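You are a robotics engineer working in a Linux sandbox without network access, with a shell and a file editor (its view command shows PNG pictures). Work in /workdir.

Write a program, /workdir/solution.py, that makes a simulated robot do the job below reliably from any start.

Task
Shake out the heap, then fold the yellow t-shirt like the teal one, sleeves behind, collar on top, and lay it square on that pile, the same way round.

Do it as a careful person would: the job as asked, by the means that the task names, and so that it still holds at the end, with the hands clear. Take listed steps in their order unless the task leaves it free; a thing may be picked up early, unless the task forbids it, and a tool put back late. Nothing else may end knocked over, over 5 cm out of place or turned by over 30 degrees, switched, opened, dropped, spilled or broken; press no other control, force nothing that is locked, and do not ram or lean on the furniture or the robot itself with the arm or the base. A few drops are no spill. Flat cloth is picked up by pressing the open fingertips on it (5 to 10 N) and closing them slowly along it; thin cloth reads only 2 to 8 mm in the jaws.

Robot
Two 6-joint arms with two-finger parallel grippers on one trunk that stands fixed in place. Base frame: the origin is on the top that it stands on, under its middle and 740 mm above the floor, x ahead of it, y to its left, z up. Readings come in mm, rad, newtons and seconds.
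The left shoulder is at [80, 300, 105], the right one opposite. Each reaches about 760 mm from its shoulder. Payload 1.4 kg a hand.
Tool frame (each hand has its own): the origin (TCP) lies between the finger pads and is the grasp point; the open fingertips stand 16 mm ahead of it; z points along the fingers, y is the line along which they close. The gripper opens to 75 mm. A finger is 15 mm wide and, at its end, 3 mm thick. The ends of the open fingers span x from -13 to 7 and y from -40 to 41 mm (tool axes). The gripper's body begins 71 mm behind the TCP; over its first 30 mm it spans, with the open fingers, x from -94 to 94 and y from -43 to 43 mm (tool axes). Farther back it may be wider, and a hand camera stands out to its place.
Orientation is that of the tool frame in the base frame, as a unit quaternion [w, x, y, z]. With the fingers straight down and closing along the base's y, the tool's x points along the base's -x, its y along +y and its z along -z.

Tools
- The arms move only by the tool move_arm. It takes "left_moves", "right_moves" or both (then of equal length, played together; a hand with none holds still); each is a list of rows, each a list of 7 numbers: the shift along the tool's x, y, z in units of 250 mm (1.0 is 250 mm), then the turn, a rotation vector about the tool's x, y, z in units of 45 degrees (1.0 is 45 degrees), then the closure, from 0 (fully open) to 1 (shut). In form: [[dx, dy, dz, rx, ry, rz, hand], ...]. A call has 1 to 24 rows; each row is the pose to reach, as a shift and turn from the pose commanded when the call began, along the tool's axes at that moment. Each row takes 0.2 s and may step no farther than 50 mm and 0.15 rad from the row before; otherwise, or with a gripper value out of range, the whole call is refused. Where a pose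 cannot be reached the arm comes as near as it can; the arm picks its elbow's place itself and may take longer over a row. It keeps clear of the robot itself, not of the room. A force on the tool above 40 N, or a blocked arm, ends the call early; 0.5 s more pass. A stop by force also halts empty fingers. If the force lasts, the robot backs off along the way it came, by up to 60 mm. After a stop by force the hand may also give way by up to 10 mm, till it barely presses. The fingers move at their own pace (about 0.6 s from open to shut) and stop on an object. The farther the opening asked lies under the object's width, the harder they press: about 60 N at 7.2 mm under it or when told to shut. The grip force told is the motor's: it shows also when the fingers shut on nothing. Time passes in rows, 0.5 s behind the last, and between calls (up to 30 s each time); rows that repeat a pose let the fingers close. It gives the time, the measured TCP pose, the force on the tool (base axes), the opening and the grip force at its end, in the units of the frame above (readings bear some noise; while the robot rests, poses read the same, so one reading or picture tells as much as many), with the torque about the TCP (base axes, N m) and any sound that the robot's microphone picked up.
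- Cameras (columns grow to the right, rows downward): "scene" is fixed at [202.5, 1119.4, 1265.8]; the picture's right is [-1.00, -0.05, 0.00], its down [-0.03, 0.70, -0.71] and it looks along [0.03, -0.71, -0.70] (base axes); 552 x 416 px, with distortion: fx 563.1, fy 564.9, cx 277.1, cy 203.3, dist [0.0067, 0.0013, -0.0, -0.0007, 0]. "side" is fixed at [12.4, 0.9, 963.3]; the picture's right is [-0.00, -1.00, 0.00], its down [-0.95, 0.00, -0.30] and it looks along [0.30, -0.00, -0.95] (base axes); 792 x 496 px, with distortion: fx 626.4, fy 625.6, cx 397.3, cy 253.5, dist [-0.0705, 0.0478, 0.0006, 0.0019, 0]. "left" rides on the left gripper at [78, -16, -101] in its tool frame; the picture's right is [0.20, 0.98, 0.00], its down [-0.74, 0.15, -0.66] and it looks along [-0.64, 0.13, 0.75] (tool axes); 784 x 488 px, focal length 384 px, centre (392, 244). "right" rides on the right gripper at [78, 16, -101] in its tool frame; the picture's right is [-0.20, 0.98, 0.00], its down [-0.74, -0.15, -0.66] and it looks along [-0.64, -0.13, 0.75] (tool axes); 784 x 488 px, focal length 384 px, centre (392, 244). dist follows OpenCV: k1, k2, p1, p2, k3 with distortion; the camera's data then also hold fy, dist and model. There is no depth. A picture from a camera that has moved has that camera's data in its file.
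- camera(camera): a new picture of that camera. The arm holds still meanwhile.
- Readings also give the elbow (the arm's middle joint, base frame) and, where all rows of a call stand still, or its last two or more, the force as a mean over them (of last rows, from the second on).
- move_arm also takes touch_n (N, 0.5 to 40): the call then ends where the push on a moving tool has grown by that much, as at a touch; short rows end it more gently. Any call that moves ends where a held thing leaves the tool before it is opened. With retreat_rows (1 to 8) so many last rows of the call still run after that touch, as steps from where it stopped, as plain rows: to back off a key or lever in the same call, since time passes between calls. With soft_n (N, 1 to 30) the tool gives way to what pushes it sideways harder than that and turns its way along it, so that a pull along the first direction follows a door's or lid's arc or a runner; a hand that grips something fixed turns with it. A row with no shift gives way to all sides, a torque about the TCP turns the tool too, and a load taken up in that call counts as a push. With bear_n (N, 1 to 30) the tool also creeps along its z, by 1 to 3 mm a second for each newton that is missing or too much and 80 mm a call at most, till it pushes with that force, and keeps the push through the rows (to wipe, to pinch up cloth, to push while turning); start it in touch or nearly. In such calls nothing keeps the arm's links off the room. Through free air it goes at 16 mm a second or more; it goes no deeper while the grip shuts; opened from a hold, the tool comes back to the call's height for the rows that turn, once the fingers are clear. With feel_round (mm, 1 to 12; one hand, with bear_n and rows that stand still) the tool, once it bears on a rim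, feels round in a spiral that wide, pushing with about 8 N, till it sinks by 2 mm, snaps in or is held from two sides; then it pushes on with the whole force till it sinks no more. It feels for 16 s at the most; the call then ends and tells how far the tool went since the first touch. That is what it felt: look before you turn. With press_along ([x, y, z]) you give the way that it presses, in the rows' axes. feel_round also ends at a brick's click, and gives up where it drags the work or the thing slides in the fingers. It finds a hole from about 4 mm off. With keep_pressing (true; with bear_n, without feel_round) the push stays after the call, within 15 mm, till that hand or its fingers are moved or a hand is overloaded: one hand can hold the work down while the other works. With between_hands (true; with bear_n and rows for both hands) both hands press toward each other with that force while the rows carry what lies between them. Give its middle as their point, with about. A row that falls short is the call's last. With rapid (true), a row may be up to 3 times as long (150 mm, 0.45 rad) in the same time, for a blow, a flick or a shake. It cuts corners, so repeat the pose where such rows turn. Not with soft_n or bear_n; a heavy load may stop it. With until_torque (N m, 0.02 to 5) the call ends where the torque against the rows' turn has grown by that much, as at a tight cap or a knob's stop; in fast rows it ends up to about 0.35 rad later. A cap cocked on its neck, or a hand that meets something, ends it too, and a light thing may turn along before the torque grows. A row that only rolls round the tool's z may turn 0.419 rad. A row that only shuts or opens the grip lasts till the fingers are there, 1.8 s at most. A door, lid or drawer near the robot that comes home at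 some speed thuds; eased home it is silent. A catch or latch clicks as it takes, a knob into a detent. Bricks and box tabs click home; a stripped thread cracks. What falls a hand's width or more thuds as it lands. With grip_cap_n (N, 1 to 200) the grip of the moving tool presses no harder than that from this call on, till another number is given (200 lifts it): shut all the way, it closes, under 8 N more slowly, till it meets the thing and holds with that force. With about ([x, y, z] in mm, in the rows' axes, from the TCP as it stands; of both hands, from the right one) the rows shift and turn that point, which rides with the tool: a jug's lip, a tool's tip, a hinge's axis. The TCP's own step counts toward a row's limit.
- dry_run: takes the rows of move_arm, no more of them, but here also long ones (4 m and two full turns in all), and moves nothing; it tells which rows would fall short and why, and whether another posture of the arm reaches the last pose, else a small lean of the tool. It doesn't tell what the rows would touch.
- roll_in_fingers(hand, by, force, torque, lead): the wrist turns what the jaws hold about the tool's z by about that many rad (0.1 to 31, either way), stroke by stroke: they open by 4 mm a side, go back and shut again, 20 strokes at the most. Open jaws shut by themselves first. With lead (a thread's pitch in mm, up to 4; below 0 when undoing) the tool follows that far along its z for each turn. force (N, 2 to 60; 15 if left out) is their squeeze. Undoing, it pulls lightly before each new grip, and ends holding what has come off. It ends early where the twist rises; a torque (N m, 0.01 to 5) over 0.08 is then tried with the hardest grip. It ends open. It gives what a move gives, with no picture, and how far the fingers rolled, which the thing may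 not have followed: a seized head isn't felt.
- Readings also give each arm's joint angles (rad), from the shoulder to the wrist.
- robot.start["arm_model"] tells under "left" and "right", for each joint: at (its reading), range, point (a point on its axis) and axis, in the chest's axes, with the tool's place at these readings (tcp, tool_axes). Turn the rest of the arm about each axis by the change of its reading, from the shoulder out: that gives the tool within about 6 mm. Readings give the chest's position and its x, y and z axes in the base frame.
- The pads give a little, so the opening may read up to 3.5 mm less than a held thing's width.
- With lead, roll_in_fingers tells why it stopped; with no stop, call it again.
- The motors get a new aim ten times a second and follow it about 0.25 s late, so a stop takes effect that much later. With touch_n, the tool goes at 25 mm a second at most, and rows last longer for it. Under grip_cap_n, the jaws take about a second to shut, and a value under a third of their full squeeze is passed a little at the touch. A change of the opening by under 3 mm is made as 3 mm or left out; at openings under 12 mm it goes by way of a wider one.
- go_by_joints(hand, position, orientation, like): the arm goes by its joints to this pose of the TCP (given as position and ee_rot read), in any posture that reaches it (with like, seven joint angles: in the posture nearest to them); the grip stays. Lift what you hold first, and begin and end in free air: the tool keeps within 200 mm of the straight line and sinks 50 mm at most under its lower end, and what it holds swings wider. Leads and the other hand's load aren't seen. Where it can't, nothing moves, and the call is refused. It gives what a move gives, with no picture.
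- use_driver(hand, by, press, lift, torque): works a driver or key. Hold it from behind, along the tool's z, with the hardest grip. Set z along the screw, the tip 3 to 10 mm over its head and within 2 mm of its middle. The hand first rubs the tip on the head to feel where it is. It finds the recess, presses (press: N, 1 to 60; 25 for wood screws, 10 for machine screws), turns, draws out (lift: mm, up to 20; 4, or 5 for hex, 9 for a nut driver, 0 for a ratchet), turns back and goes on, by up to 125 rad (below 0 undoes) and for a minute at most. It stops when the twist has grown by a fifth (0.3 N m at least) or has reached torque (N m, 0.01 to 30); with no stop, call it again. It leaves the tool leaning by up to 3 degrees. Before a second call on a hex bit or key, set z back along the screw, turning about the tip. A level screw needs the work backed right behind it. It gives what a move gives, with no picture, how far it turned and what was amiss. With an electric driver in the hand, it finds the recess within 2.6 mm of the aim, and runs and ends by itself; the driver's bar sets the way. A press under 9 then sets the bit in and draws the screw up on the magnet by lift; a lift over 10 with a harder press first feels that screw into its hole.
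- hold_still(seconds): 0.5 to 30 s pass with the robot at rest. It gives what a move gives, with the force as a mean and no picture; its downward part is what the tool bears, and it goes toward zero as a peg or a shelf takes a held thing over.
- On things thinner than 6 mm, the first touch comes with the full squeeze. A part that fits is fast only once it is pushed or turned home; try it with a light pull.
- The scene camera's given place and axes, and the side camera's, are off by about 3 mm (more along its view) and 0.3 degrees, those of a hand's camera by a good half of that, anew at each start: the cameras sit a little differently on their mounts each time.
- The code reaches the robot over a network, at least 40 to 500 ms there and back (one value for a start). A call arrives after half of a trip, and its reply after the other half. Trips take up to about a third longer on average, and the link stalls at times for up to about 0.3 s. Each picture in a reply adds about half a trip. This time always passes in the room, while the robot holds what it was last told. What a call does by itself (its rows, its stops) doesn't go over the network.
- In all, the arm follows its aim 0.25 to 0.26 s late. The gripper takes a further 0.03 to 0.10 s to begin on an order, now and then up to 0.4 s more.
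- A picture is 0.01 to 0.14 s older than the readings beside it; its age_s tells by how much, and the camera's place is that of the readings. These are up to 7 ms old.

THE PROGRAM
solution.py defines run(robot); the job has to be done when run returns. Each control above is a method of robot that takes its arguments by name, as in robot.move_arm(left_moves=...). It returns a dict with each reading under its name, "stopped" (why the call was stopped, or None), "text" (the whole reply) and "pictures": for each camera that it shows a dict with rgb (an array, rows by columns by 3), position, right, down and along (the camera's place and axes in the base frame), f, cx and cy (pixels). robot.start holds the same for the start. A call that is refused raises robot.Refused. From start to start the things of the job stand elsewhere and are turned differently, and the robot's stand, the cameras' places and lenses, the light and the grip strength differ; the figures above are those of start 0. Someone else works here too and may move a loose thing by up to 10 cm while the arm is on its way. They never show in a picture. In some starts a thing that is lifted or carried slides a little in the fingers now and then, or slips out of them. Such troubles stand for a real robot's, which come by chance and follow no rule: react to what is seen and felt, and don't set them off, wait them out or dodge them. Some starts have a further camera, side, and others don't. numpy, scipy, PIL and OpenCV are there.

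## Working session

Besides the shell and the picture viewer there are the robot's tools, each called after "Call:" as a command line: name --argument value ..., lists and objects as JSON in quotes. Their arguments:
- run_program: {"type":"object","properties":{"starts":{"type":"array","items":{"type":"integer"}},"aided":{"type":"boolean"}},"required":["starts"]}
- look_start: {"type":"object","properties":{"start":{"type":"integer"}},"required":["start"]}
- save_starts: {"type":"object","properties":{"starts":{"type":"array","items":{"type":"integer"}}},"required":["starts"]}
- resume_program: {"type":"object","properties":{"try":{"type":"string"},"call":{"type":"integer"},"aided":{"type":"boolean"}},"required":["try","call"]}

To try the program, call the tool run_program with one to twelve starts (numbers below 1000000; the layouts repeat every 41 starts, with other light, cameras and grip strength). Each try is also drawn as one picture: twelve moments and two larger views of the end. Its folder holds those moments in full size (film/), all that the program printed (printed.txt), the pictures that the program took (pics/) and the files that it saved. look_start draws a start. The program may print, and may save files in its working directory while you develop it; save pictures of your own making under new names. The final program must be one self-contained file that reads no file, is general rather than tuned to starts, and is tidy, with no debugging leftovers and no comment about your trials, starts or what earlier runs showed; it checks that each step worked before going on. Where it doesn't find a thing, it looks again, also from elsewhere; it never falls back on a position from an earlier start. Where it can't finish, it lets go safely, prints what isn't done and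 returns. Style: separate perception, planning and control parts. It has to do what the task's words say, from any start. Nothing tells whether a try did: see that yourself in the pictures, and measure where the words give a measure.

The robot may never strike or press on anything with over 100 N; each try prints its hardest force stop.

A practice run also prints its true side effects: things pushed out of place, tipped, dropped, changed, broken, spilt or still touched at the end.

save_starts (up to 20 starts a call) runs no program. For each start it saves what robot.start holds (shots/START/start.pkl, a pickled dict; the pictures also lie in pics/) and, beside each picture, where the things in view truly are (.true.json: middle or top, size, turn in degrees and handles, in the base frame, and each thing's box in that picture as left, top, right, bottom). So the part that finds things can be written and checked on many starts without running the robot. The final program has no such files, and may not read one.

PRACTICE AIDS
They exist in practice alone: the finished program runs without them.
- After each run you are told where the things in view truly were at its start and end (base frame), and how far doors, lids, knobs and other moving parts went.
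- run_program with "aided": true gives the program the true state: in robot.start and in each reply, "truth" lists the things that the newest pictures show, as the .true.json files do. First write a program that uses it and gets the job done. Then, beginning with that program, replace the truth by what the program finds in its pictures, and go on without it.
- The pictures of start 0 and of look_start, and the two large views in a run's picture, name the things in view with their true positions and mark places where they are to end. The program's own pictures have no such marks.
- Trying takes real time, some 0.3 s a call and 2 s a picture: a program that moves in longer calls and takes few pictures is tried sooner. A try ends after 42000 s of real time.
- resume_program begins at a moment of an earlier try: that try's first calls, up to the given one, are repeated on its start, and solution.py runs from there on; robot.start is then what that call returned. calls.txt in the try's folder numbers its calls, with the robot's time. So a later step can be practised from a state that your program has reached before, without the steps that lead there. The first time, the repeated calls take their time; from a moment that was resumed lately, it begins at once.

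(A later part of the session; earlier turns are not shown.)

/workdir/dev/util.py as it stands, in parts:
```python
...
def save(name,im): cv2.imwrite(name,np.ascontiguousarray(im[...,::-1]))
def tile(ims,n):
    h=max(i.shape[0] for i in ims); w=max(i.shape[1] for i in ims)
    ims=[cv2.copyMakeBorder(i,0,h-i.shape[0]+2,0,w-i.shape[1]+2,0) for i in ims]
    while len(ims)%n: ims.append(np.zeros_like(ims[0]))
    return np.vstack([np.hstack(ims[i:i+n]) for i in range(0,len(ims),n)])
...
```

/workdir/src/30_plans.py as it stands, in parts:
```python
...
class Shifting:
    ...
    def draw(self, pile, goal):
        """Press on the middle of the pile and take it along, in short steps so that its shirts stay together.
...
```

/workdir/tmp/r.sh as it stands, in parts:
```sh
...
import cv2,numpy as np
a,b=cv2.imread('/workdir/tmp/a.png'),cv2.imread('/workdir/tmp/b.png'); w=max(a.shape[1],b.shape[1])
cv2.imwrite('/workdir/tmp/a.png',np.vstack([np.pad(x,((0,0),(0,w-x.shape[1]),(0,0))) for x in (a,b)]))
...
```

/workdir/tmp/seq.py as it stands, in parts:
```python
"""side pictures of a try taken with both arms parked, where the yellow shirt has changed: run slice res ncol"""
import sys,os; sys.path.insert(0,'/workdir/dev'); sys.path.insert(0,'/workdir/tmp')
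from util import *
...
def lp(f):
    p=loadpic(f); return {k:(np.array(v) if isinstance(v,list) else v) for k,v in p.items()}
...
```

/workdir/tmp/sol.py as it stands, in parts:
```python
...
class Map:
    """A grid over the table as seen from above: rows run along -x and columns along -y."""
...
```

```bash
cd /workdir && cp -r src old/src_077 && cmp solution.py <(cat old/src_075/*.py) && for s in 77777 1001 954050; do echo "== $s"; grep -E "^(pile|TRUE|STROKE|STRAYS|NEAT|BACK|PLAN (lay|pat)|box)|force" runs/077_start$s/log.txt | sed -n '3,$p' | cut -c1-150 | sed 's/\.0//g'; done; grep -E "fit BODY" runs/077_start887195/log.txt | tail -2; grep -vE "^#.*cam" runs/077_start82/log.txt | grep -B8 -A1 "follow False" | cut -c1-220;  grep "fit RIGHT" runs/077_start82/log.txt
```

```text
== 77777
box mid [322, -49] up 0 L 227 W 181 over 2 [175, 181, 182, 176, 168]
TRUE []
pile None
pile mid [250, 494] up -175 L 229 W 189 over 0
STROKE draw from (250, 494, 5) to ('l', 408, 160, 0) goal (408, 160, 0)
TRUE []
pile None
pile mid [396, 164] up 173 L 229 W 189 over 0
box mid [322, -49] up 0 L 228 W 180 over 2 [175, 181, 182, 177, 168]
PLAN lay True {'left': ([220, 28], -102, 28), 'right': ([219, -126], 102, 28)}
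TRUE []
PLAN pat
TRUE []
box mid [349, 170] up 171 L 110 W 186 over 43 [0, 0, 0, 181, 164]
NEAT False
STROKE push from (396, 164, -7) to ('r', 340, 271, 7) goal (250, 494, 5)
TRUE [('teal', [351, 271], 4), ('red', [348, 266], 3)]
pile mid [362, 274] up -176 L 229 W 189 over 0
STROKE push from (362, 274, 4) to ('l', 284, 268, 4) goal (250, 494, 5)
TRUE [('teal', [279, 267], 5), ('red', [277, 262], 3)]
pile mid [292, 269] up -176 L 229 W 189 over 0
STROKE push from (292, 269, 4) to ('l', 270, 407, 10) goal (250, 494, 5)
TRUE [('teal', [277, 409], 4), ('red', [274, 402], 1)]
pile None
pile mid [327, 409] up 1 L 229 W 189 over 0
STROKE push from (327, 409, -179) to ('l', 349, 499, 136) goal (250, 494, 5)
#309 t=652.1 real 13 move_arm n=2 | l [251, 421, 26] gap 75/0 F [-1, -1, 0] stopped in row 2 (left hand): the force on the tool passed its limit at 
TRUE [('teal', [324, 514], -44)]
pile None
pile mid [334, 520] up 134 L 229 W 189 over 0
STROKE push from (334, 520, -46) to ('l', 286, 570, -46) goal (250, 494, 5)
TRUE [('teal', [285, 565], -47), ('red', [280, 555], -47)]
pile None
pile mid [282, 573] up 134 L 229 W 189 over 0
STROKE push from (282, 573, -46) to None goal (250, 494, 5)
TRUE [('teal', [285, 565], -47), ('red', [280, 555], -47)]
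pile None
pile mid [282, 574] up 135 L 229 W 189 over 0
BACK False mid [282, 573] up 134 L 229 W 189 over 9 mid [250, 494] up -175 L 229 W 189 over 0
== 1001
box mid [292, -43] up 2 L 219 W 172 over 4 [178, 174, 169, 165, 162]
TRUE [('teal', [213, 540], -20), ('red', [214, 533], -23)]
pile None
pile mid [215, 541] up 160 L 229 W 189 over 0
STROKE draw from (215, 541, -20) to ('l', 408, 160, 0) goal (408, 160, 0)
TRUE []
pile None
pile None
box mid [292, -43] up 1 L 219 W 172 over 3 [178, 174, 170, 166, 162]
PLAN lay True {'left': ([191, 34], -101, 28), 'right': ([199, -124], 103, 28)}
TRUE []
PLAN pat
TRUE []
box mid [449, 158] up 177 L 140 W 174 over 2 [172, 175, 0, 1, 0]
box mid [449, 158] up 177 L 140 W 174 over 2 [172, 175, 0, 1, 0]
STRAYS 56.59 pile (408, 160, 0) edges [-86, -5, 3, 10]
NEAT False
STROKE push from (408, 160, 0) to ('r', 343, 267, 7) goal (215, 541, -20)
TRUE [('teal', [367, 265], 1), ('red', [357, 259], -1)]
pile mid [372, 271] up -180 L 229 W 189 over 0
STROKE push from (372, 271, 0) to ('l', 257, 270, 0) goal (215, 541, -20)
TRUE [('teal', [261, 269], -1), ('red', [257, 264], -2)]
pile None
pile mid [266, 276] up -179 L 229 W 189 over 0
STROKE push from (266, 276, 1) to ('l', 252, 417, -6) goal (215, 541, -20)
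TRUE [('teal', [273, 416], -13), ('red', [269, 415], -14)]
pile None
pile mid [279, 419] up 171 L 229 W 189 over 0
STROKE push from (279, 419, -9) to ('l', 284, 529, -12) goal (215, 541, -20)
TRUE [('teal', [293, 536], -16), ('red', [288, 533], -18)]
pile None
pile mid [301, 535] up 168 L 229 W 189 over 0
STROKE push from (301, 535, -12) to ('l', 218, 552, -12) goal (215, 541, -20)
TRUE [('teal', [221, 550], -12), ('red', [216, 550], -14)]
pile mid [573, -369] up 92 L 229 W 189 over 0
STROKE push from (573, -369, -88) to ('r', 734, -195, -54) goal (215, 541, -20)
TRUE [('teal', [221, 550], -12), ('red', [216, 550], -14)]
pile mid [572, -369] up 92 L 229 W 189 over 0
STROKE push from (572, -369, -88) to ('r', 734, -194, -53) goal (215, 541, -20)
#431 t=886.9 real 1 move_arm n=2 | r [481, -418, 18] gap 75/0 F [2, 0, 1] stopped in row 2 (right hand): the force on the tool passed its limit at 4
TRUE [('teal', [221, 550], -12), ('red', [216, 550], -14)]
pile mid [572, -369] up 92 L 229 W 189 over 0
STROKE push from (572, -369, -88) to ('r', 734, -195, -54) goal (215, 541, -20)
#445 t=911.5 real 1 move_arm n=2 | r [486, -416, 19] gap 75/0 F [2, 0, 0] stopped in row 2 (right hand): the force on the tool passed its limit at 4
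TRUE [('teal', [221, 550], -12), ('red', [216, 550], -14)]
pile mid [573, -369] up 91 L 229 W 189 over 0
STROKE push from (573, -369, -89) to ('r', 736, -197, -54) goal (215, 541, -20)
TRUE [('teal', [221, 550], -12), ('red', [216, 550], -14)]
pile mid [594, -461] up 1 L 229 W 189 over 0
BACK False mid [573, -369] up 91 L 229 W 189 over 0 mid [215, 541] up 160 L 229 W 189 over 0
== 954050
box mid [305, -48] up 0 L 225 W 161 over 5 [167, 161, 160, 159, 154]
TRUE [('teal', [287, 423], -19), ('red', [289, 417], -21)]
pile None
pile mid [283, 426] up 162 L 229 W 189 over 0
STROKE draw from (283, 426, -18) to ('l', 408, 160, 0) goal (408, 160, 0)
TRUE []
pile mid [394, 152] up -176 L 229 W 189 over 0
box mid [306, -48] up 1 L 225 W 161 over 5 [167, 161, 161, 161, 155]
PLAN lay True {'left': ([204, 22], -101, 28), 'right': ([207, -123], 103, 28)}
TRUE []
PLAN pat
TRUE []
box mid [374, 140] up -171 L 262 W 204 over 5 [181, 193, 206, 210, 207]
NEAT False
STROKE push from (394, 152, 4) to ('r', 320, 263, 7) goal (283, 426, -18)
TRUE [('teal', [348, 276], 0), ('red', [348, 271], -2)]
pile mid [339, 273] up -177 L 229 W 189 over 0
STROKE push from (339, 273, 3) to ('l', 273, 269, 3) goal (283, 426, -18)
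TRUE [('teal', [276, 270], 4), ('red', [274, 262], 1)]
pile None
pile mid [289, 277] up -177 L 229 W 189 over 0
STROKE push from (289, 277, 3) to ('l', 273, 276, 3) goal (283, 426, -18)
TRUE [('teal', [272, 270], 3), ('red', [270, 262], 1)]
pile None
pile mid [287, 278] up -178 L 229 W 189 over 0
STROKE push from (287, 278, 2) to ('l', 272, 278, 2) goal (283, 426, -18)
TRUE [('teal', [270, 270], 3), ('red', [269, 263], 1)]
pile mid [264, 265] up -174 L 229 W 189 over 0
STROKE push from (264, 265, 6) to ('l', 277, 408, -16) goal (283, 426, -18)
TRUE [('teal', [300, 406], -23), ('red', [299, 395], -26)]
pile None
pile mid [305, 406] up 159 L 229 W 189 over 0
STROKE push from (305, 406, -21) to ('l', 279, 416, -21) goal (283, 426, -18)
TRUE [('teal', [282, 413], -21), ('red', [282, 404], -24)]
pile None
pile mid [288, 414] up 161 L 229 W 189 over 0
TRUE [('teal', [282, 413], -21), ('red', [282, 404], -24)]
pile None
pile mid [288, 414] up 161 L 229 W 189 over 0
BACK True mid [288, 414] up 161 L 229 W 189 over 0 mid [283, 426] up 162 L 229 W 189 over 0
fit BODY 0.8 [138.5, -8.2] 0
fit BODY 0.8 [138.5, -8.2] 0
#164 t=343.3 real 45 move_arm n=8 | l [488, 220, 20] gap 45.9/0 F [3, 0, 9] 
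feel True {'l': -0.3}
#165 t=345.5 real 43 move_arm n=8 | l [473, 204, 24] gap 0.0/40 F [-4, 1, -1] 
#166 t=347.8 real 40 move_arm n=8 | l [484, 212, 19] gap 45.4/0 F [4, -1, 9] 
feel True {'l': -0.6}
#167 t=350.1 real 50 move_arm n=8 | l [471, 199, 22] gap 1.7/60 F [-3, 2, -1] 
pinch True [1.7]
#168 t=353.8 real 80 move_arm n=14 | l [491, 34, 37] gap 0.6/60 F [-5, 4, 0] | r [175, 7, 29] gap 2.2/60 F [0, 1, 1] 
follow False [2.2, 0.6]
#169 t=355.0 real 26 move_arm n=3 | l [491, 34, 38] gap 44.8/0 F [-3, 2, 0] 
```

```bash
cd /workdir && python3 - <<'E'
import sys,re; sys.path.insert(0,'/workdir/tmp')
from seq import *
ims=[]
def add(im,t):
    im=cv2.resize(np.ascontiguousarray(im[0:400,270:800]),None,fx=0.55,fy=0.55,interpolation=cv2.INTER_AREA); cv2.putText(im,t,(2,12),0,0.45,(255,0,255),1,cv2.LINE_AA); ims.append(im)
for s,ks in ((654321,(2,3)),(82,(3,4,6)),(887195,(4,)),(954050,(4,5,9,11,12)),(38,(4,)),(5,(4,)),(41024,(4,)),(26,(5,))):
    F=sorted(glob.glob(f'/workdir/runs/077_start{s}/look_*.png'))
    for k in ks: add(cv2.imread(F[min(k,len(F)-1)])[...,::-1],f'{s} {k}')
F=sorted(glob.glob('runs/077_start654321/pics/*_scene.png'))
for f in F[-2:]: add(sol.Map.draw(lp(f),4.)[0],'654321 raw')
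F=[f for f in sorted(glob.glob('runs/077_start1001/pics/*_scene.png'))]
L=[l for l in open('runs/077_start1001/log.txt') if 'cam scene' in l or l.startswith('NEAT')]; k=[i for i,l in enumerate(L) if l.startswith('NEAT')][0]
for f in F[k-1:k+1]+F[-1:]: add(sol.Map.draw(lp(f),58.)[0],'1001 laid')
save('/workdir/tmp/b.png',tile(ims,5))
E
```

```text
(no output)
```

View /workdir/tmp/b.png

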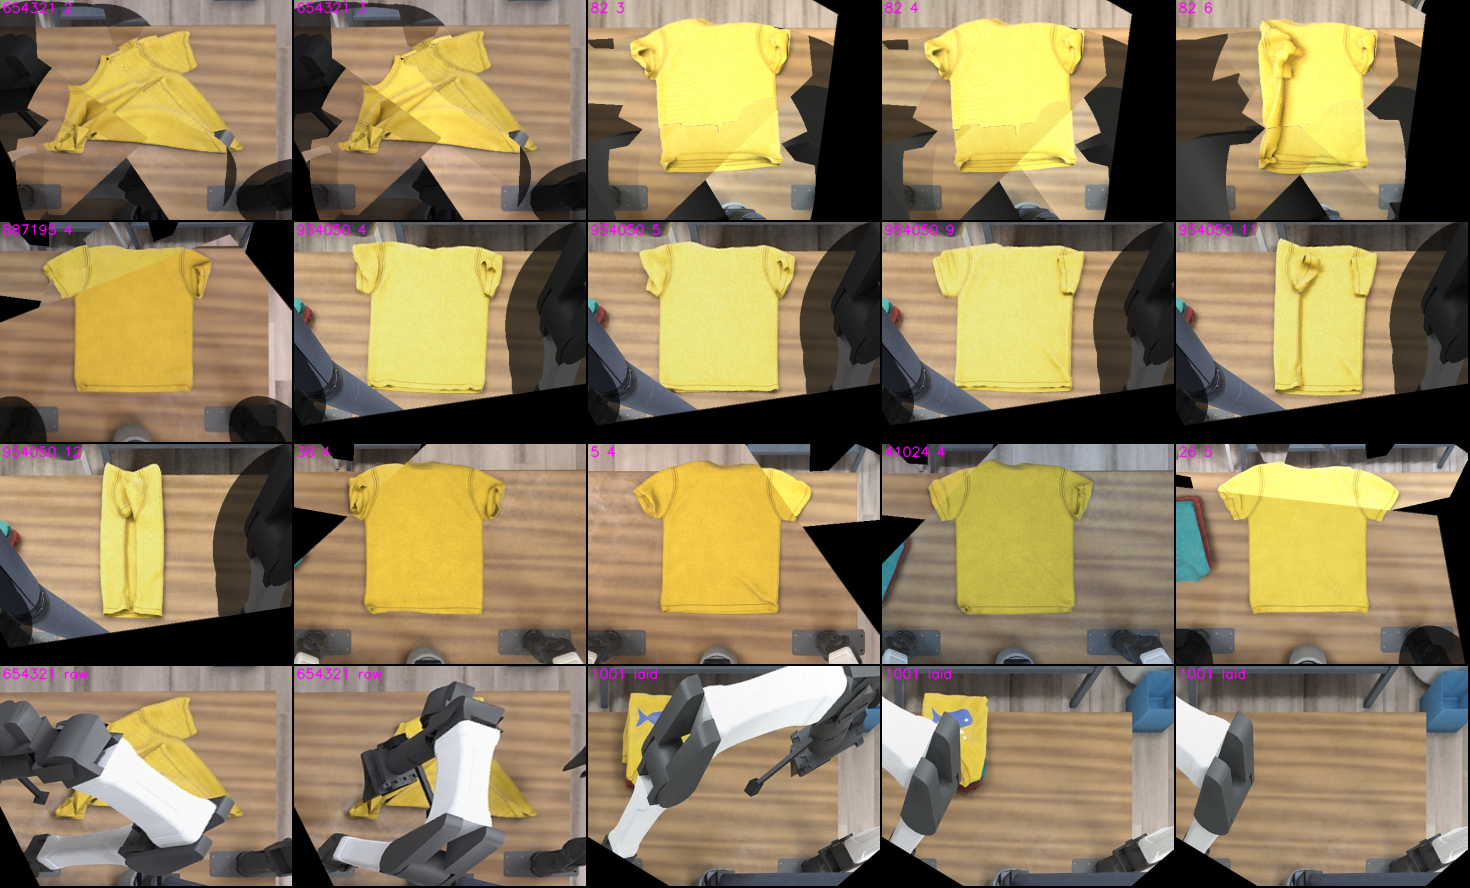

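```bash
cd /workdir && ls && wc -l src/*.py && cmp <(cat old/src_075/*.py) solution.py && echo same_as_075; diff -r old/src_077 src && echo src_is_077; cat src/50_job.py
```

```text
__pycache__
dev
old
pics
runs
shots
solution.py
src
start0
tmp
   53 src/00_head.py
  118 src/10_vision.py
  352 src/15_shirt.py
   77 src/17_calibration.py
  244 src/20_arms.py
  464 src/30_plans.py
  301 src/40_control.py
  277 src/50_job.py
 1886 total
same_as_075
src_is_077


# ----------------------------------------------------------------------------------------------
# The job
# ----------------------------------------------------------------------------------------------

class Job:
    """Looks, chooses the next plan, has it carried out and checks what came of it."""

    ATTEMPTS, TRIES, SPREADING_STEPS, STROKES = 5, 3, 36, 12
    TEAL_HEIGHT, LAID_HEIGHT = PILE_HEIGHT - 6.0, PILE_HEIGHT + 16.0
    TEAL_TOP = is_teal, TEAL_HEIGHT, Cut.FOLDED

    def __init__(self, robot):
        self.body = Body(robot)
        self.hands = Hands(self.body)
        self.spreading, self.folding = Spreading(self.body.arms), Folding(self.body.arms)
        self.stacking, self.shifting = Stacking(self.body.arms), Shifting(self.body.arms)
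        self.cameras = [camera for camera in ("side", "scene") if camera in robot.start["pictures"]]
        self.pile = self.home = None
        self.pile_top = self.TEAL_TOP
        self.left_to_do = "the yellow t-shirt is not shaken out"

    def do(self):
        self.calibrate()
        for _ in range(self.ATTEMPTS):
            if self.pile is not None:
                self.clear_pile()
            self.spread()
            if self.fold() and self.stack():
                self.left_to_do = "the pile is not back in its place"
                if not self.return_pile():
                    raise GiveUp("pushing doesn't bring it there")
                self.hands.park()
                return
        raise GiveUp("the attempts are used up")

    def wind_up(self):
        """Let go of everything and leave the pile where it belongs."""
        self.hands.rise(HANDS)
        if self.pile is not None:
            self.return_pile()
        self.hands.park()

    # Looking

    def calibrate(self):
        """Find out where the hands truly are when the joints read as they do; else the readings have to do."""
        for hand in HANDS * 2:
            if self.body.arms[hand] is self.body.models[hand]:
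                self.hands.park()
                overview, views = self.body.picture(self.cameras[0]), self.hands.survey(hand, table_views(SIDE[hand]))
                self.body.arms[hand] = Calibration(self.body.models[hand], overview, views).true_arm()

    def look(self, height=4.0, colour=is_yellow):
        """A shirt on the middle of the table."""
        self.hands.park()
        for camera in self.cameras * 2:
            cloth = self.look_beyond(Cloth([self.body.picture(camera)], colour, height))
            if cloth.found:
                return cloth
        raise GiveUp("a t-shirt is nowhere in view")

    def look_beyond(self, cloth):
        """The hands' cameras add, part by part, what the overview doesn't show of a shirt."""
        patches = []
        for elsewhere in product((260.0, 430.0), (0.0, -240.0, 240.0)):
            if cloth.found and not cloth.is_cut_off:
                break
            hand, pose = view_of(self.body.arms, cloth.middle_of_cut if cloth.found else elsewhere)
            patches += [picture for _, picture in self.hands.survey(hand, [pose])]
            self.hands.park()
            cloth = Cloth(cloth.pictures, cloth.colour, cloth.height, patches)
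        return cloth

    def look_left(self, colour, height):
        """The left arm hides some of the pile's side wherever it is, so two pictures are put together."""
        self.hands.uncover_pile()
        first = self.body.picture(self.cameras[0])
        self.hands.park()
        return Cloth([first, self.body.picture(self.cameras[0])], colour, height)

    def look_by_hand(self, colour, height):
        """The left hand's camera shows the pile's side where the overview doesn't."""
        return Cloth([picture for _, picture in self.hands.survey("left", pile_views())], colour, height)

    def find_pile(self):
        """The pile's rectangle by the shirt on top, with the overhang of the shirt at the bottom; or None."""
        colour, height, outline = self.pile_top
        for look in (self.look_left, self.look_by_hand):
            top = look(colour, height)
            pile = top.folded_box(outline)
            if pile is not None:
                return replace(pile, overhang=Cloth(top.pictures, is_red, PILE_HEIGHT / 2).reach_behind(pile))
        return None

    # Carrying out a plan

    def still_there(self, shirts):
        picture = self.body.picture(self.cameras[0])
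        return not any(shirt.has_moved(picture) for shirt in shirts)

    def perform(self, shirts, *plans):
        """Carry out plans that hold the cloth together, unless a shirt has been moved; tells whether all went well."""
        grasps = {}
        for plan in plans:
            grasps.update(plan.grasps)
            if not (self.hands.hover(plan) and self.still_there(shirts)
                    and self.hands.pinch(plan) and self.hands.follow(plan.path)):
                self.hands.put_back(grasps)
                return False
        if plan.away:
            self.hands.let_go(plan.away)
        return self.hands.move_or_rise(plan.retreat)

    def persist(self, planner, height):
        """Look, plan and act till it has gone well; False if it doesn't, or if the cloth isn't fit for the step."""
        for _ in range(self.TRIES):
            cloth = self.look(height)
            plans = planner(cloth)
            if not plans or None in plans:
                return False
            if self.perform([cloth], *plans):
                return True
        return False

    # Shaking out

    def spread(self):
        """Shake the shirt out till it lies ready for folding."""
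        self.left_to_do, history = "the yellow t-shirt is not shaken out", []
        for _ in range(self.SPREADING_STEPS):
            cloth = self.look()
            placing = cloth.matcher.fit(Cut.BODY)
            if self.lies_ready(cloth, placing):
                return
            plan = next((plan for plan in self.spreading_plans(cloth, placing, history) if plan is not None), None)
            if plan is None:
                raise GiveUp("the shirt lies out of reach")
            self.perform([cloth], plan)
            history.append(plan.name)
        raise GiveUp("the shirt doesn't come to lie flat")

    @staticmethod
    def lies_ready(cloth, placing):
        """Whether the shirt lies flat, face down and in its place, with room for the fingers before its hem."""
        ahead, aside = placing.origin - Spreading.HEM_PLACE
        return (placing.score > 0.8 and not cloth.shows_print() and abs(heading(placing.up)) < deg(10)
                and Folding.HEM_FOLD * abs(placing.up[1]) - 14 < ahead < 25 and abs(aside) < 28)

    def spreading_plans(self, cloth, body, history):
        """The plans that may bring the shirt on, the most promising first."""
        hem, top = cloth.hem(), cloth.matcher.fit(Cut.TOP)
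        known = body if body.score > 0.8 else top if top.score > 0.72 else None
        sleeves = []
        if known is not None:
            for side in (-1, 1) if cloth.shows_print() else (1, -1):
                outward = unit(known.at(Cut.CUFF_TOP, side) - known.at((380.0, 0.0)))
                sleeves.append(cloth.outermost(known.at((320.0, 235.0), side), outward))
            if sleeves[0][1] < sleeves[1][1] - 100:
                yield self.spreading.drag(cloth, sleeves[0])
        if hem is not None and history[-3:].count("hem") < 3:
            yield self.spreading.by_hem(cloth, hem)
        if history[-3:].count("ends") < 3:
            ends = sleeves or history[-1:] == ["ends"] and cloth.triangle_cuffs() or cloth.ends()
            if np.linalg.norm(ends[0] - ends[1]) > 370:
                yield self.spreading.by_ends(cloth, ends)
        drags_in_a_row = len(list(takewhile(lambda name: name == "drag", reversed(history))))
        for corner in np.roll(cloth.corners(), -((drags_in_a_row + 1) // 2), axis=0):
            yield self.spreading.drag(cloth, corner)

    # Folding

    def fold(self):
        """Fold both sides in and the hem up, and draw the packet aside; tells whether it has come out neat."""
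        self.left_to_do = "the yellow t-shirt is not folded"
        steps = (self.left_side, 4.0), (self.right_side, 4.0), (self.hem_up, 8.0), (self.aside, 12.0)
        return all(self.persist(*step) for step in steps) and self.packet(self.look(20.0)) is not None

    def left_side(self, cloth):
        placing = cloth.matcher.fit(Cut.BODY)
        return self.lies_ready(cloth, placing) and self.folding.side(cloth, placing, 1)

    def right_side(self, cloth):
        placing = cloth.matcher.fit(Cut.RIGHT_SIDE, up=AHEAD)
        in_place = abs(placing.origin[1] - Spreading.HEM_PLACE[1]) < 40
        return placing.score > 0.76 and in_place and self.folding.side(cloth, placing, -1)

    def hem_up(self, cloth):
        strip = cloth.box(AHEAD)
        return strip.measures(420.0, 182.0, 28.0) and [self.folding.half(cloth, strip, 204.0)]

    def aside(self, cloth):
        packet = cloth.box(AHEAD)
        return packet.measures(205.0, 185.0, 40.0) and [self.folding.fetch(packet)]

    @staticmethod
    def packet(cloth):
        """The box of the folded shirt, or None if it isn't neat."""
        box = cloth.box(AHEAD)
        return box if box.measures(229.0, 185.0, 35.0) else None

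    # Stacking

    def stack(self):
        """Lay the folded shirt on the pile, press it flat and pat it square; tells whether it lies there neatly."""
        self.left_to_do = "the yellow t-shirt is folded but not on the pile"
        self.pile = self.find_pile()
        if self.pile is None:
            raise GiveUp("the pile is nowhere in view")
        self.home = self.home or self.pile
        self.lay_on_pile()
        self.left_to_do = "the yellow t-shirt doesn't lie neatly on the pile"
        laid = self.look_left(is_yellow, self.LAID_HEIGHT)
        if not laid.found or self.pile.distances(laid.points.mean(0)) > 0:
            return False
        self.hands.move_or_rise(self.stacking.press(self.pile))
        self.hands.move_or_rise(self.stacking.pat(self.pile))
        laid = self.look_left(is_yellow, self.LAID_HEIGHT)
        self.pile_top = is_yellow, self.LAID_HEIGHT, laid.outline_on(self.pile)
        return laid.lies_neatly_on(self.pile)

    def lay_on_pile(self):
        """Draw the pile to where both hands reach it, and lay the shirt on it if that is still neatly folded."""
        for _ in range(self.TRIES):
            self.shift_pile(self.shifting.draw, self.shifting.working_place(self.home), 28.0)
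            cloth = self.look(20.0)
            packet = self.packet(cloth)
            if packet is None or cloth.shows_print():
                return
            if self.perform([cloth, self.look(self.TEAL_HEIGHT, is_teal)], self.stacking.lay(cloth, packet, self.pile)):
                return
            self.pile = self.find_pile() or self.pile

    def shift_pile(self, planner, goal, distance=22.0, angle=deg(10)):
        """Stroke the pile toward the goal for as long as it follows, looking each time where it has got to."""
        in_vain = 0
        for _ in range(self.STROKES):
            before = self.pile
            stroke = None if before.is_near(goal, distance, angle) else planner(before, goal)
            if stroke is None or in_vain == self.TRIES:
                return
            self.hands.stroke(stroke)
            self.pile = self.find_pile() or stroke.place
            in_vain += self.pile.is_near(before, 4.0, deg(2))

    def return_pile(self):
        """Push the pile back to where it stood; tells whether it is seen there, still in shape."""
        self.shift_pile(self.shifting.push, self.home, angle=deg(16))
        seen = self.find_pile()
        return seen is not None and seen.is_near(self.home, 42.0, deg(25)) and seen.overhang < 30.0

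    def clear_pile(self):
        """Take a badly laid shirt off the pile, and put the pile back to make room."""
        for _ in range(3):
            cloth = self.look_left(is_yellow, PILE_HEIGHT)
            if not cloth.found or self.pile.distances(cloth.points).min() > 0:
                break
            plan = self.spreading.take_off(cloth, self.pile)
            if plan is not None:
                self.perform([cloth], plan)
        self.pile_top = self.TEAL_TOP
        self.pile = self.find_pile() or self.pile
        self.shift_pile(self.shifting.draw, self.home)
        self.pile = None


def run(robot):
    """Do the job; whatever keeps it from being finished, the hands let go and are put away."""
    job = Job(robot)
    try:
        job.do()
        print("The yellow t-shirt lies folded on the pile.")
    except Exception as reason:
        print(f"Not done: {job.left_to_do} ({reason}).")
        with suppress(Exception):
            job.wind_up()
```

```bash
cd /workdir && cat src/00_head.py src/10_vision.py
```

```text
"""Shake out a crumpled t-shirt, fold it like the ones on the pile and lay it on that pile.

Units are mm, rad and N in the robot's base frame, unless a name says otherwise.
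"""
from contextlib import suppress
from copy import copy
from dataclasses import dataclass, field, replace
from functools import cache, cached_property
from itertools import combinations, groupby, product, takewhile

import cv2
import numpy as np
from scipy import ndimage
from scipy.spatial import cKDTree
from scipy.spatial.transform import Rotation

cv2.setNumThreads(1)

HANDS = ("left", "right")
SIDE = {"left": 1, "right": -1}
AHEAD = np.array([1.0, 0.0])
TABLE_END = 530.0
PILE_HEIGHT = 42.0
deg = np.radians


class GiveUp(Exception):
    """The job can't be finished; the message tells why."""


def unit(v):
    v = np.asarray(v, float)
    return v / max(np.linalg.norm(v), 1e-9)


def heading(v):
    return float(np.arctan2(v[1], v[0]))


def direction(angle):
    return np.array([np.cos(angle), np.sin(angle)])


def left_of(v):
    return np.array([-v[1], v[0]], float)


def wrap(angle):
    return (angle + np.pi) % (2 * np.pi) - np.pi


def at_height(xy, z):
    return np.array([xy[0], xy[1], z], float)


# ----------------------------------------------------------------------------------------------
# Perception: cameras and colours
# ----------------------------------------------------------------------------------------------

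def project(picture, points):
    """Pixels of points in the base frame; those behind the camera land far outside."""
    offset = np.asarray(points, float) - picture["position"]
    depth = offset @ picture["along"]
    x, y = (offset @ picture[axis] / np.maximum(depth, 1.0) for axis in ("right", "down"))
    hidden = (depth <= 1.0) | (x * x + y * y > 2.0)
    if picture.get("dist") is not None:
        k1, k2, p1, p2, k3 = picture["dist"]
        r2 = x * x + y * y
        gain = 1 + r2 * (k1 + r2 * (k2 + r2 * k3))
        x, y = (x * gain + 2 * p1 * x * y + p2 * (r2 + 2 * x * x),
                y * gain + 2 * p2 * x * y + p1 * (r2 + 2 * y * y))
    pixels = np.stack([picture["f"] * x + picture["cx"], picture.get("fy", picture["f"]) * y + picture["cy"]], -1)
    pixels[hidden] = -1e4
    return pixels


class Map:
    """A grid over the table as seen from above: rows run along -x and columns along -y."""

    FAR, NEAR, LEFT, RIGHT, CELL = 600.0, 0.0, 760.0, -520.0, 1.5
    SHAPE = (int((FAR - NEAR) / CELL), int((LEFT - RIGHT) / CELL))

    @classmethod
    def points(cls, cells):
        """Base x, y of (row, column) pairs."""
        return np.array([cls.FAR, cls.LEFT]) - cls.CELL * np.asarray(cells, float)

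    @classmethod
    def cells(cls, points):
        return (np.array([cls.FAR, cls.LEFT]) - np.asarray(points, float)[..., :2]) / cls.CELL

    @classmethod
    def read(cls, layer, points):
        """The values of a layer of the map at these points."""
        cells = np.moveaxis(cls.cells(np.atleast_2d(points)), -1, 0)
        return ndimage.map_coordinates(layer.astype(np.float32), cells, order=1)

    @classmethod
    @cache
    def grid(cls, height=0.0, step=1):
        """The points of every step-th cell, at this height."""
        points = cls.points(np.moveaxis(np.indices(cls.SHAPE), 0, -1)[::step, ::step])
        return np.dstack([points, np.full(points.shape[:2], height)])

    @classmethod
    def draw(cls, picture, height, step=1):
        """The picture laid on the level plane at this height, and which cells it covers."""
        pixels = project(picture, cls.grid(height, step)).astype(np.float32)
        rgb = cv2.remap(picture["rgb"], pixels[..., 0], pixels[..., 1], cv2.INTER_CUBIC)
        rows, columns = picture["rgb"].shape[:2]
        return rgb, np.all((pixels >= 1) & (pixels <= [columns - 2, rows - 2]), axis=-1)

    @classmethod
    def draw_near(cls, picture, height):
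        """The same for a hand's camera, without its open fingers and without the far parts, which are inexact."""
        rgb, covered = cls.draw(picture, height)
        near = np.linalg.norm(cls.grid(height) - picture["position"], axis=-1) < 1.7 * picture["position"][2]
        x, y = np.moveaxis(project(picture, cls.grid(height)) - (picture["cx"], picture["cy"]), -1, 0) / picture["f"]
        fingers = (y > -0.25) & (np.abs(x) > 0.19) & (np.abs(x) < 0.65 + 1.3 * y)
        return rgb, covered & near & ~fingers

    @classmethod
    def behind_arms(cls, picture, height, radius=92.0):
        """The cells that the arms may hide, if the picture comes with points along them."""
        rays, hidden = cls.grid(height) - picture["position"], np.zeros(cls.SHAPE, bool)
        rays /= np.linalg.norm(rays, axis=-1, keepdims=True)
        for point in picture.get("arms", ()):
            offset = point - picture["position"]
            hidden |= rays @ offset > np.sqrt(max(offset @ offset - radius ** 2, 0.0))
        return hidden


def chroma(rgb):
    """Log ratios red/green and green/blue, which hardly change with light and shade."""
    log = np.log(cv2.GaussianBlur(rgb.astype(np.float32), (0, 0), 0.8) + 4.0)
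    return log[..., 0] - log[..., 1], log[..., 1] - log[..., 2]


def is_yellow(rgb):
    """The yellow shirt, with its blue print."""
    red, yellow = chroma(rgb)
    plain, blue = (yellow - 0.6 * red > 0.46) & (red > -0.15), is_blue(rgb)
    return plain | ndimage.binary_closing(plain | blue, iterations=4) & ndimage.binary_dilation(blue, iterations=6)


def is_teal(rgb):
    red, yellow = chroma(rgb)
    return (red < -0.25) & (np.abs(yellow) < 0.35)


def is_red(rgb):
    red, yellow = chroma(rgb)
    return (red > 0.5) & (red - yellow > 0.55)


def is_blue(rgb):
    return chroma(rgb)[1] < -0.3


def dark_lines(rgb):
    """How strongly each cell lies on a thin dark line, such as a seam."""
    log = np.log(rgb[..., :2].astype(np.float32).sum(-1) + 4.0)
    rr, rc, cc = (ndimage.gaussian_filter(log, 1.0, order=order) for order in ((2, 0), (1, 1), (0, 2)))
    return (rr + cc) / 2 + np.hypot((rr - cc) / 2, rc)


def largest_part(mask):
    labels, count = ndimage.label(mask)
    if count == 0:
        return mask
    return labels == 1 + np.argmax(np.bincount(labels.ravel())[1:])
```

```bash
cd /workdir && cat src/15_shirt.py
```

```text
# ----------------------------------------------------------------------------------------------
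# Perception: outlines and the shirt's pattern
# ----------------------------------------------------------------------------------------------

@dataclass
class Outline:
    """Evenly spaced points of a rim, with their outward normals."""

    points: np.ndarray
    normals: np.ndarray

    @classmethod
    def of_polygon(cls, polygon, spacing=4.0):
        polygon = np.asarray(polygon, float)
        if cv2.contourArea(polygon.astype(np.float32), True) < 0:
            polygon = polygon[::-1]
        closed = np.vstack([polygon, polygon[:1]])
        way = np.r_[0, np.cumsum(np.linalg.norm(np.diff(closed, axis=0), axis=1))]
        points = np.stack([np.interp(np.arange(0, way[-1], spacing), way, closed[:, k]) for k in range(2)], -1)
        along = np.roll(points, -2, 0) - np.roll(points, 2, 0)
        return cls(points, along[:, ::-1] * [1, -1] / np.maximum(np.linalg.norm(along, axis=1, keepdims=True), 1e-6))

    @classmethod
    def of_half(cls, half):
        """The outline that is made of this half and its mirror image."""
        return cls.of_polygon(np.vstack([half, np.array(half)[::-1] * [1, -1]]))

    @classmethod
    def of_mask(cls, mask):
        contours = cv2.findContours(mask.astype(np.uint8), cv2.RETR_EXTERNAL, cv2.CHAIN_APPROX_NONE)[0]
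        cells = max(contours, key=len)[:, 0, ::-1].astype(float)
        return cls.of_polygon(Map.points(ndimage.gaussian_filter1d(cells, 1.5, axis=0, mode="wrap")))

    def where(self, test):
        """The part whose two coordinates pass the test."""
        chosen = test(*self.points.T)
        return Outline(self.points[chosen], self.normals[chosen])


class Cut:
    """The shirt's pattern: u runs toward the collar and v to the left, from the hem's middle (folded: its own)."""

    HALF_WIDTH, LENGTH, HEM_SEAM = 160.0, 436.0, 15.0
    FOLDED_LENGTH, FOLDED_WIDTH = 229.0, 189.0
    HEM_CORNER, ARMPIT, SHOULDER = (0.0, HALF_WIDTH), (257.0, HALF_WIDTH), (401.0, 134.0)
    CUFF_LOW, CUFF_TOP = (247.0, 199.0), (331.0, 248.0)
    NECK = [(429.0, 60.0), (LENGTH, 52.0), (426.0, 37.0)]
    WHOLE = Outline.of_half([HEM_CORNER, ARMPIT, CUFF_LOW, CUFF_TOP, (368.0, 198.0), SHOULDER, *NECK])
    TOP = WHOLE.where(lambda u, v: u > 240)
    BODY = WHOLE.where(lambda u, v: (u < 235) | (np.abs(v) < 140))
    RIGHT_SIDE = BODY.where(lambda u, v: v < 60)
    FOLDED = Outline.of_half([(-109, 40), (-106, 72), (-96, 84), (86, 89), (100, 63), (110, 50), (101, 24)])
    COLLAR = FOLDED.where(lambda u, v: (u > 90) & (np.abs(v) < 72))


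@dataclass
class Placing:
    """Where the pattern lies: a point (u, v) of it is at origin + axes @ (u, v)."""

    origin: np.ndarray
    axes: np.ndarray
    score: float = 0.0

    def at(self, point, side=1):
        return self.origin + (np.asarray(point, float) * [1, side]) @ self.axes.T

    @property
    def up(self):
        return unit(self.axes[:, 0])

    @property
    def across(self):
        return left_of(self.up)


class Matcher:
    """Fits parts of the pattern to a rim."""

    NORMAL_WEIGHT, STIFFNESS = 14.0, 3.0

    def __init__(self, rim):
        self.rim = rim
        self.tree = cKDTree(np.c_[rim.points, self.NORMAL_WEIGHT * rim.normals])

    def fit(self, part, up=None):
        """The best place for the part, its collar pointing about along `up` if that is given."""
        angles = deg(np.arange(0, 360, 6)) if up is None else heading(up) + deg(np.arange(-24, 25, 6))
        fits = [self.refine(guess, part) for guess in self._guesses(part, angles)]
        return max(fits, key=lambda placing: placing.score, default=Placing(np.zeros(2), np.eye(2)))

    def _guesses(self, part, angles, cell=12.0, count=8):
        """Pairs of rim points that face the same way vote for where the pattern lies."""
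        points, normals = part.points[::2], part.normals[::2]
        middle, found = points.mean(0), []
        for angle in angles:
            turn = np.array([direction(angle), left_of(direction(angle))]).T
            ours, theirs = np.nonzero(normals @ turn.T @ self.rim.normals.T > 0.94)
            if len(ours) == 0:
                continue
            cells = np.round((self.rim.points[theirs] - (points[ours] - middle) @ turn.T) / cell).astype(int)
            low = cells.min(0)
            votes = np.zeros(np.ptp(cells, axis=0) + 1)
            np.add.at(votes, tuple((cells - low).T), 1)
            votes = ndimage.gaussian_filter(votes, 0.7, mode="constant")
            best = np.unravel_index(np.argmax(votes), votes.shape)
            found.append(Placing((best + low) * cell - turn @ middle, turn, votes[best]))
        return sorted(found, key=lambda placing: -placing.score)[:count]

    def misses(self, placing, part):
        """For each point of the part: how far off the rim is, and which point of it is nearest."""
        return self.tree.query(np.c_[placing.at(part.points), self.NORMAL_WEIGHT * part.normals @ placing.axes.T])

    def refine(self, placing, part):
        """Slide, turn and slightly shear the pattern till the part lies on the rim."""
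        middle, stiffness = part.points.mean(0), self.STIFFNESS
        spread = (part.points - middle) / 100.0
        values = np.r_[placing.at(middle), 100.0 * placing.axes.ravel()]
        rigid = np.vstack([0.3 * np.eye(6), stiffness * np.array([[0, 0, 1, 0, 0, -1], [0, 0, 0, 1, 1, 0]]) / 2 ** 0.5])
        for reach in (20, 20, 14, 14, 10, 10, 7, 7):
            misses, nearest = self.misses(placing, part)
            normals, targets = self.rim.normals[nearest], self.rim.points[nearest]
            weights = 1 / (1 + (misses / reach) ** 4)
            terms = np.c_[normals, normals[:, :1] * spread, normals[:, 1:] * spread] * weights[:, None]
            cos, sin = unit([values[2] + values[5], values[4] - values[3]])
            scale = stiffness * np.array([0, 0, cos, -sin, sin, cos]) / 2 ** 0.5
            values = np.linalg.lstsq(
                np.vstack([terms, rigid, scale]),
                np.r_[np.sum(normals * targets, 1) * weights, 0.3 * values, 0, 0, 100.0 * stiffness * 2 ** 0.5],
                rcond=None)[0]
            axes = values[2:].reshape(2, 2) / 100.0
            placing = Placing(values[:2] - axes @ middle, axes)
        return replace(placing, score=float(np.mean(self.misses(placing, part)[0] < 9.0)))


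@dataclass
class Box:
    """The rectangle of a folded shirt; `up` points to its collar."""

    middle: np.ndarray
    up: np.ndarray
    length: float
    width: float
    overhang: float = 0.0

    @property
    def across(self):
        return left_of(self.up)

    def at(self, along, across=0.0):
        return self.middle + along * self.up + across * self.across

    def distances(self, points):
        """How far the points lie outside the rectangle; negative within it."""
        local = np.abs((points - self.middle) @ np.array([self.up, self.across]).T)
        return (local - [self.length / 2, self.width / 2]).max(-1)

    def measures(self, length, width, tolerance):
        """Whether it has about this size, with nothing sticking far out."""
        return max(abs(self.length - length), abs(self.width - width), self.overhang) < tolerance

    def is_near(self, other, distance, angle):
        return np.linalg.norm(self.middle - other.middle) < distance and self.up @ other.up > np.cos(angle)


# ----------------------------------------------------------------------------------------------
# Perception: the cloth on the table
# ----------------------------------------------------------------------------------------------

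class Cloth:
    """A shirt of one colour as one or more pictures show it, taken to lie at one height.

    `patches` are pictures of the hands' cameras; each counts only where those before it show nothing.
    """

    LEAST_AREA = 4000.0

    def __init__(self, pictures, colour, height, patches=()):
        self.pictures, self.colour, self.height = pictures, colour, height
        self.seen, self.coloured, self.patched = np.zeros((3, *Map.SHAPE), bool)
        for picture in pictures:
            self.rgb, covered = Map.draw(picture, height)
            self.coloured |= covered & colour(self.rgb)
            self.seen |= covered & ~Map.behind_arms(picture, height) | self.coloured
        for patch in patches:
            rgb, covered = Map.draw_near(patch, height)
            new = covered & ~self.seen
            self.rgb[new], self.coloured[new] = rgb[new], colour(rgb)[new]
            self.seen[new] = self.patched[new] = True
        self.mask = ndimage.binary_fill_holes(largest_part(ndimage.binary_opening(self.coloured, iterations=2)))
        self.points = Map.points(np.argwhere(self.mask))
        self.area = len(self.points) * Map.CELL ** 2

    @property
    def found(self):
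        return self.area > self.LEAST_AREA

    def _in_view(self, x, y):
        return Map.read(ndimage.binary_erosion(self.seen, iterations=4, border_value=1), np.c_[x, y]) > 0.5

    @cached_property
    def rim(self):
        """The outline, without the stretches where the view ends."""
        return Outline.of_mask(self.mask).where(self._in_view)

    @cached_property
    def cut(self):
        """The points of those stretches."""
        return Outline.of_mask(self.mask).where(lambda x, y: ~self._in_view(x, y)).points

    @property
    def is_cut_off(self):
        return len(self.cut) > 12

    @property
    def middle_of_cut(self):
        return self.cut[np.argmin(np.linalg.norm(self.cut - self.cut.mean(0), axis=1))]

    @cached_property
    def matcher(self):
        return Matcher(self.rim)

    def has_moved(self, picture):
        """Whether a later picture shows this cloth where it was not; hidden parts don't count."""
        rgb, seen = Map.draw(picture, self.height)[0], self.seen & ~self.patched
        away = ndimage.distance_transform_edt(~self.mask) * Map.CELL
        fresh = self.colour(rgb) & seen & ~self.coloured & (away > 10) & (away < 110) & (Map.grid()[..., 0] < TABLE_END)
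        return ndimage.binary_opening(fresh, iterations=2).sum() * Map.CELL ** 2 > 600

    def covers(self, points):
        return Map.read(self.mask, points) > 0.5

    def shows_print(self):
        return (is_blue(self.rgb) & self.mask).sum() * Map.CELL ** 2 > 700

    def hem(self):
        """Where the pattern lies by its hem, if that shows from corner to corner; else None."""
        for first, second in combinations(self.corners()[:7], 2):
            up = left_of(unit(second - first))
            up *= np.sign((self.points.mean(0) - first) @ up)
            if 260 < np.linalg.norm(second - first) < 345 and self._is_hem(np.linspace(first, second, 62)[6:-6], up):
                return Placing((first + second) / 2, np.array([up, left_of(up)]).T)
        return None

    def _is_hem(self, chord, up):
        """Whether the rim runs along these points in a smooth, flat bow and has a seam; a folded edge has none."""
        rim, steps = np.array([self.edge(point, up) for point in chord]), np.arange(len(chord))
        bow = (rim - chord) @ up
        if np.abs(bow).max() > 35 or np.abs(bow - np.polyval(np.polyfit(steps, bow, 2), steps)).max() > 6:
            return False
        lines, depths = dark_lines(self.rgb), np.arange(Cut.HEM_SEAM - 8, Cut.HEM_SEAM + 15)[:, None, None]
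        near, plain = (Map.read(lines, rim + (depths + more) * up).reshape(len(depths), 10, -1).mean(2).max(0)
                       for more in (0, 50))
        return np.mean(near > 1.8 * np.median(plain)) > 0.85

    def inward(self, point, radius=35.0):
        """The way into the cloth from a point of its rim."""
        distances = np.linalg.norm(self.points - point, axis=1)
        return unit(self.points[distances < distances.min() + radius].mean(0) - point)

    def edge(self, near, inward):
        """Where a line through a place near the rim enters the cloth."""
        probe = near + np.arange(-40.0, 60.0)[:, None] * inward
        return probe[np.argmax(self.covers(probe))]

    def outermost(self, near, outward, radius=50.0):
        """Of the rim's points near a place, the one that lies farthest out."""
        distances = np.linalg.norm(self.rim.points - near, axis=1)
        points = self.rim.points[distances < distances.min() + radius]
        return points[np.argmax(points @ outward)]

    def corners(self):
        """The rim's corners, the sharpest first."""
        fill = Map.read(ndimage.gaussian_filter(self.mask.astype(np.float32), 22.0 / Map.CELL), self.rim.points)
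        corners = []
        for point in self.rim.points[np.argsort(fill)][:len(fill) // 2]:
            if all(np.linalg.norm(point - other) > 70 for other in corners):
                corners.append(point)
        return corners

    def ends(self):
        """The two points that lie farthest apart."""
        gaps = np.linalg.norm(self.rim.points[:, None] - self.rim.points, axis=-1)
        return self.rim.points[list(np.unravel_index(np.argmax(gaps), gaps.shape))]

    def triangle_cuffs(self):
        """A shirt drawn in by a cuff and a corner of its hem lies as a triangle, the other cuff at its far apex."""
        points = self.rim.points
        apex = points[np.argmax(points @ AHEAD)]
        cuff = points[np.argmax(np.linalg.norm(points - apex, axis=1))]
        return [apex, cuff] if np.ptp(points @ AHEAD) > 240 else []

    def box(self, up):
        """The rectangle round the cloth whose length runs about along `up`."""
        for reach in (0.5, 0.3):
            angles = wrap(4 * (np.arctan2(*self.rim.normals.T[::-1]) - heading(up))) / 4
            up = direction(heading(up) + np.median(angles[np.abs(angles) < reach]))
        edges, overhangs = [], []
        for outward, share in ((up, 95), (-up, 70), (left_of(up), 70), (-left_of(up), 70)):
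            reaches = self.rim.points @ outward
            facing = (self.rim.normals @ outward > 0.7) & (reaches > np.median(self.points @ outward))
            edges.append(np.percentile(reaches[facing], share) if facing.any() else reaches.max())
            overhangs.append(reaches.max() - edges[-1])
        middle = (up * (edges[0] - edges[1]) + left_of(up) * (edges[2] - edges[3])) / 2
        return Box(middle, up, edges[0] + edges[1], edges[2] + edges[3], max(overhangs))

    def folded_box(self, outline):
        """The rectangle of a folded shirt with this outline, or None if too little of one shows to be sure of it."""
        def misses_in_view(placing):
            return self.matcher.misses(placing, outline)[0][Map.read(self.seen, placing.at(outline.points)) > 0.5]

        def closeness(placing):
            misses = misses_in_view(placing)
            return np.exp(-(misses / 5.0) ** 2).sum() / (len(misses) + 1)

        if not self.found:
            return None
        best = max((self.matcher.fit(outline, direction(deg(up))) for up in range(0, 360, 45)), key=closeness)
        misses = misses_in_view(best)
        if len(misses) < 0.5 * len(outline.points) or np.mean(misses < 9.0) < 0.6:
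            return None
        return Box(best.origin, best.up, Cut.FOLDED_LENGTH, Cut.FOLDED_WIDTH)

    def outline_on(self, pile):
        """The rim in the pile's own axes."""
        axes = np.array([pile.up, pile.across]).T
        return Outline((self.rim.points - pile.middle) @ axes, self.rim.normals @ axes)

    def reach_behind(self, pile):
        """How far the cloth sticks out behind that pile's closed end."""
        near = self.points[pile.distances(self.points) < 100.0]
        return np.max((pile.middle - near) @ pile.up - pile.length / 2, initial=0.0)

    def strays_from(self, pile):
        """How far the rim gets from the outline of a folded shirt that lies there, outward or inward."""
        outline = Cut.FOLDED.points.astype(np.float32)
        inside = [cv2.pointPolygonTest(outline, (float(u), float(v)), True) for u, v in self.outline_on(pile).points]
        return max(pile.distances(self.rim.points).max(), *inside)

    def collar_offset(self, pile):
        """How far the collar lies off that pile's middle line."""
        collar = self.matcher.fit(Cut.COLLAR, pile.up).at(Cut.COLLAR.points).mean(0)
        return abs((collar - pile.middle) @ pile.across)

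    def lies_neatly_on(self, pile):
        """Whether what shows of the shirt lies face up on that rectangle, in its shape, with nothing sticking out."""
        box = self.box(pile.up)
        over_side = np.abs(self.outline_on(pile).points[:, 1]).max() - pile.width / 2
        in_shape = box.measures(pile.length, pile.width, 22.0) and self.collar_offset(pile) < 21.0
        return (self.shows_print() and (in_shape or self.is_cut_off)
                and max(box.overhang, over_side) < 14.0 and self.strays_from(pile) < 24.0)
```

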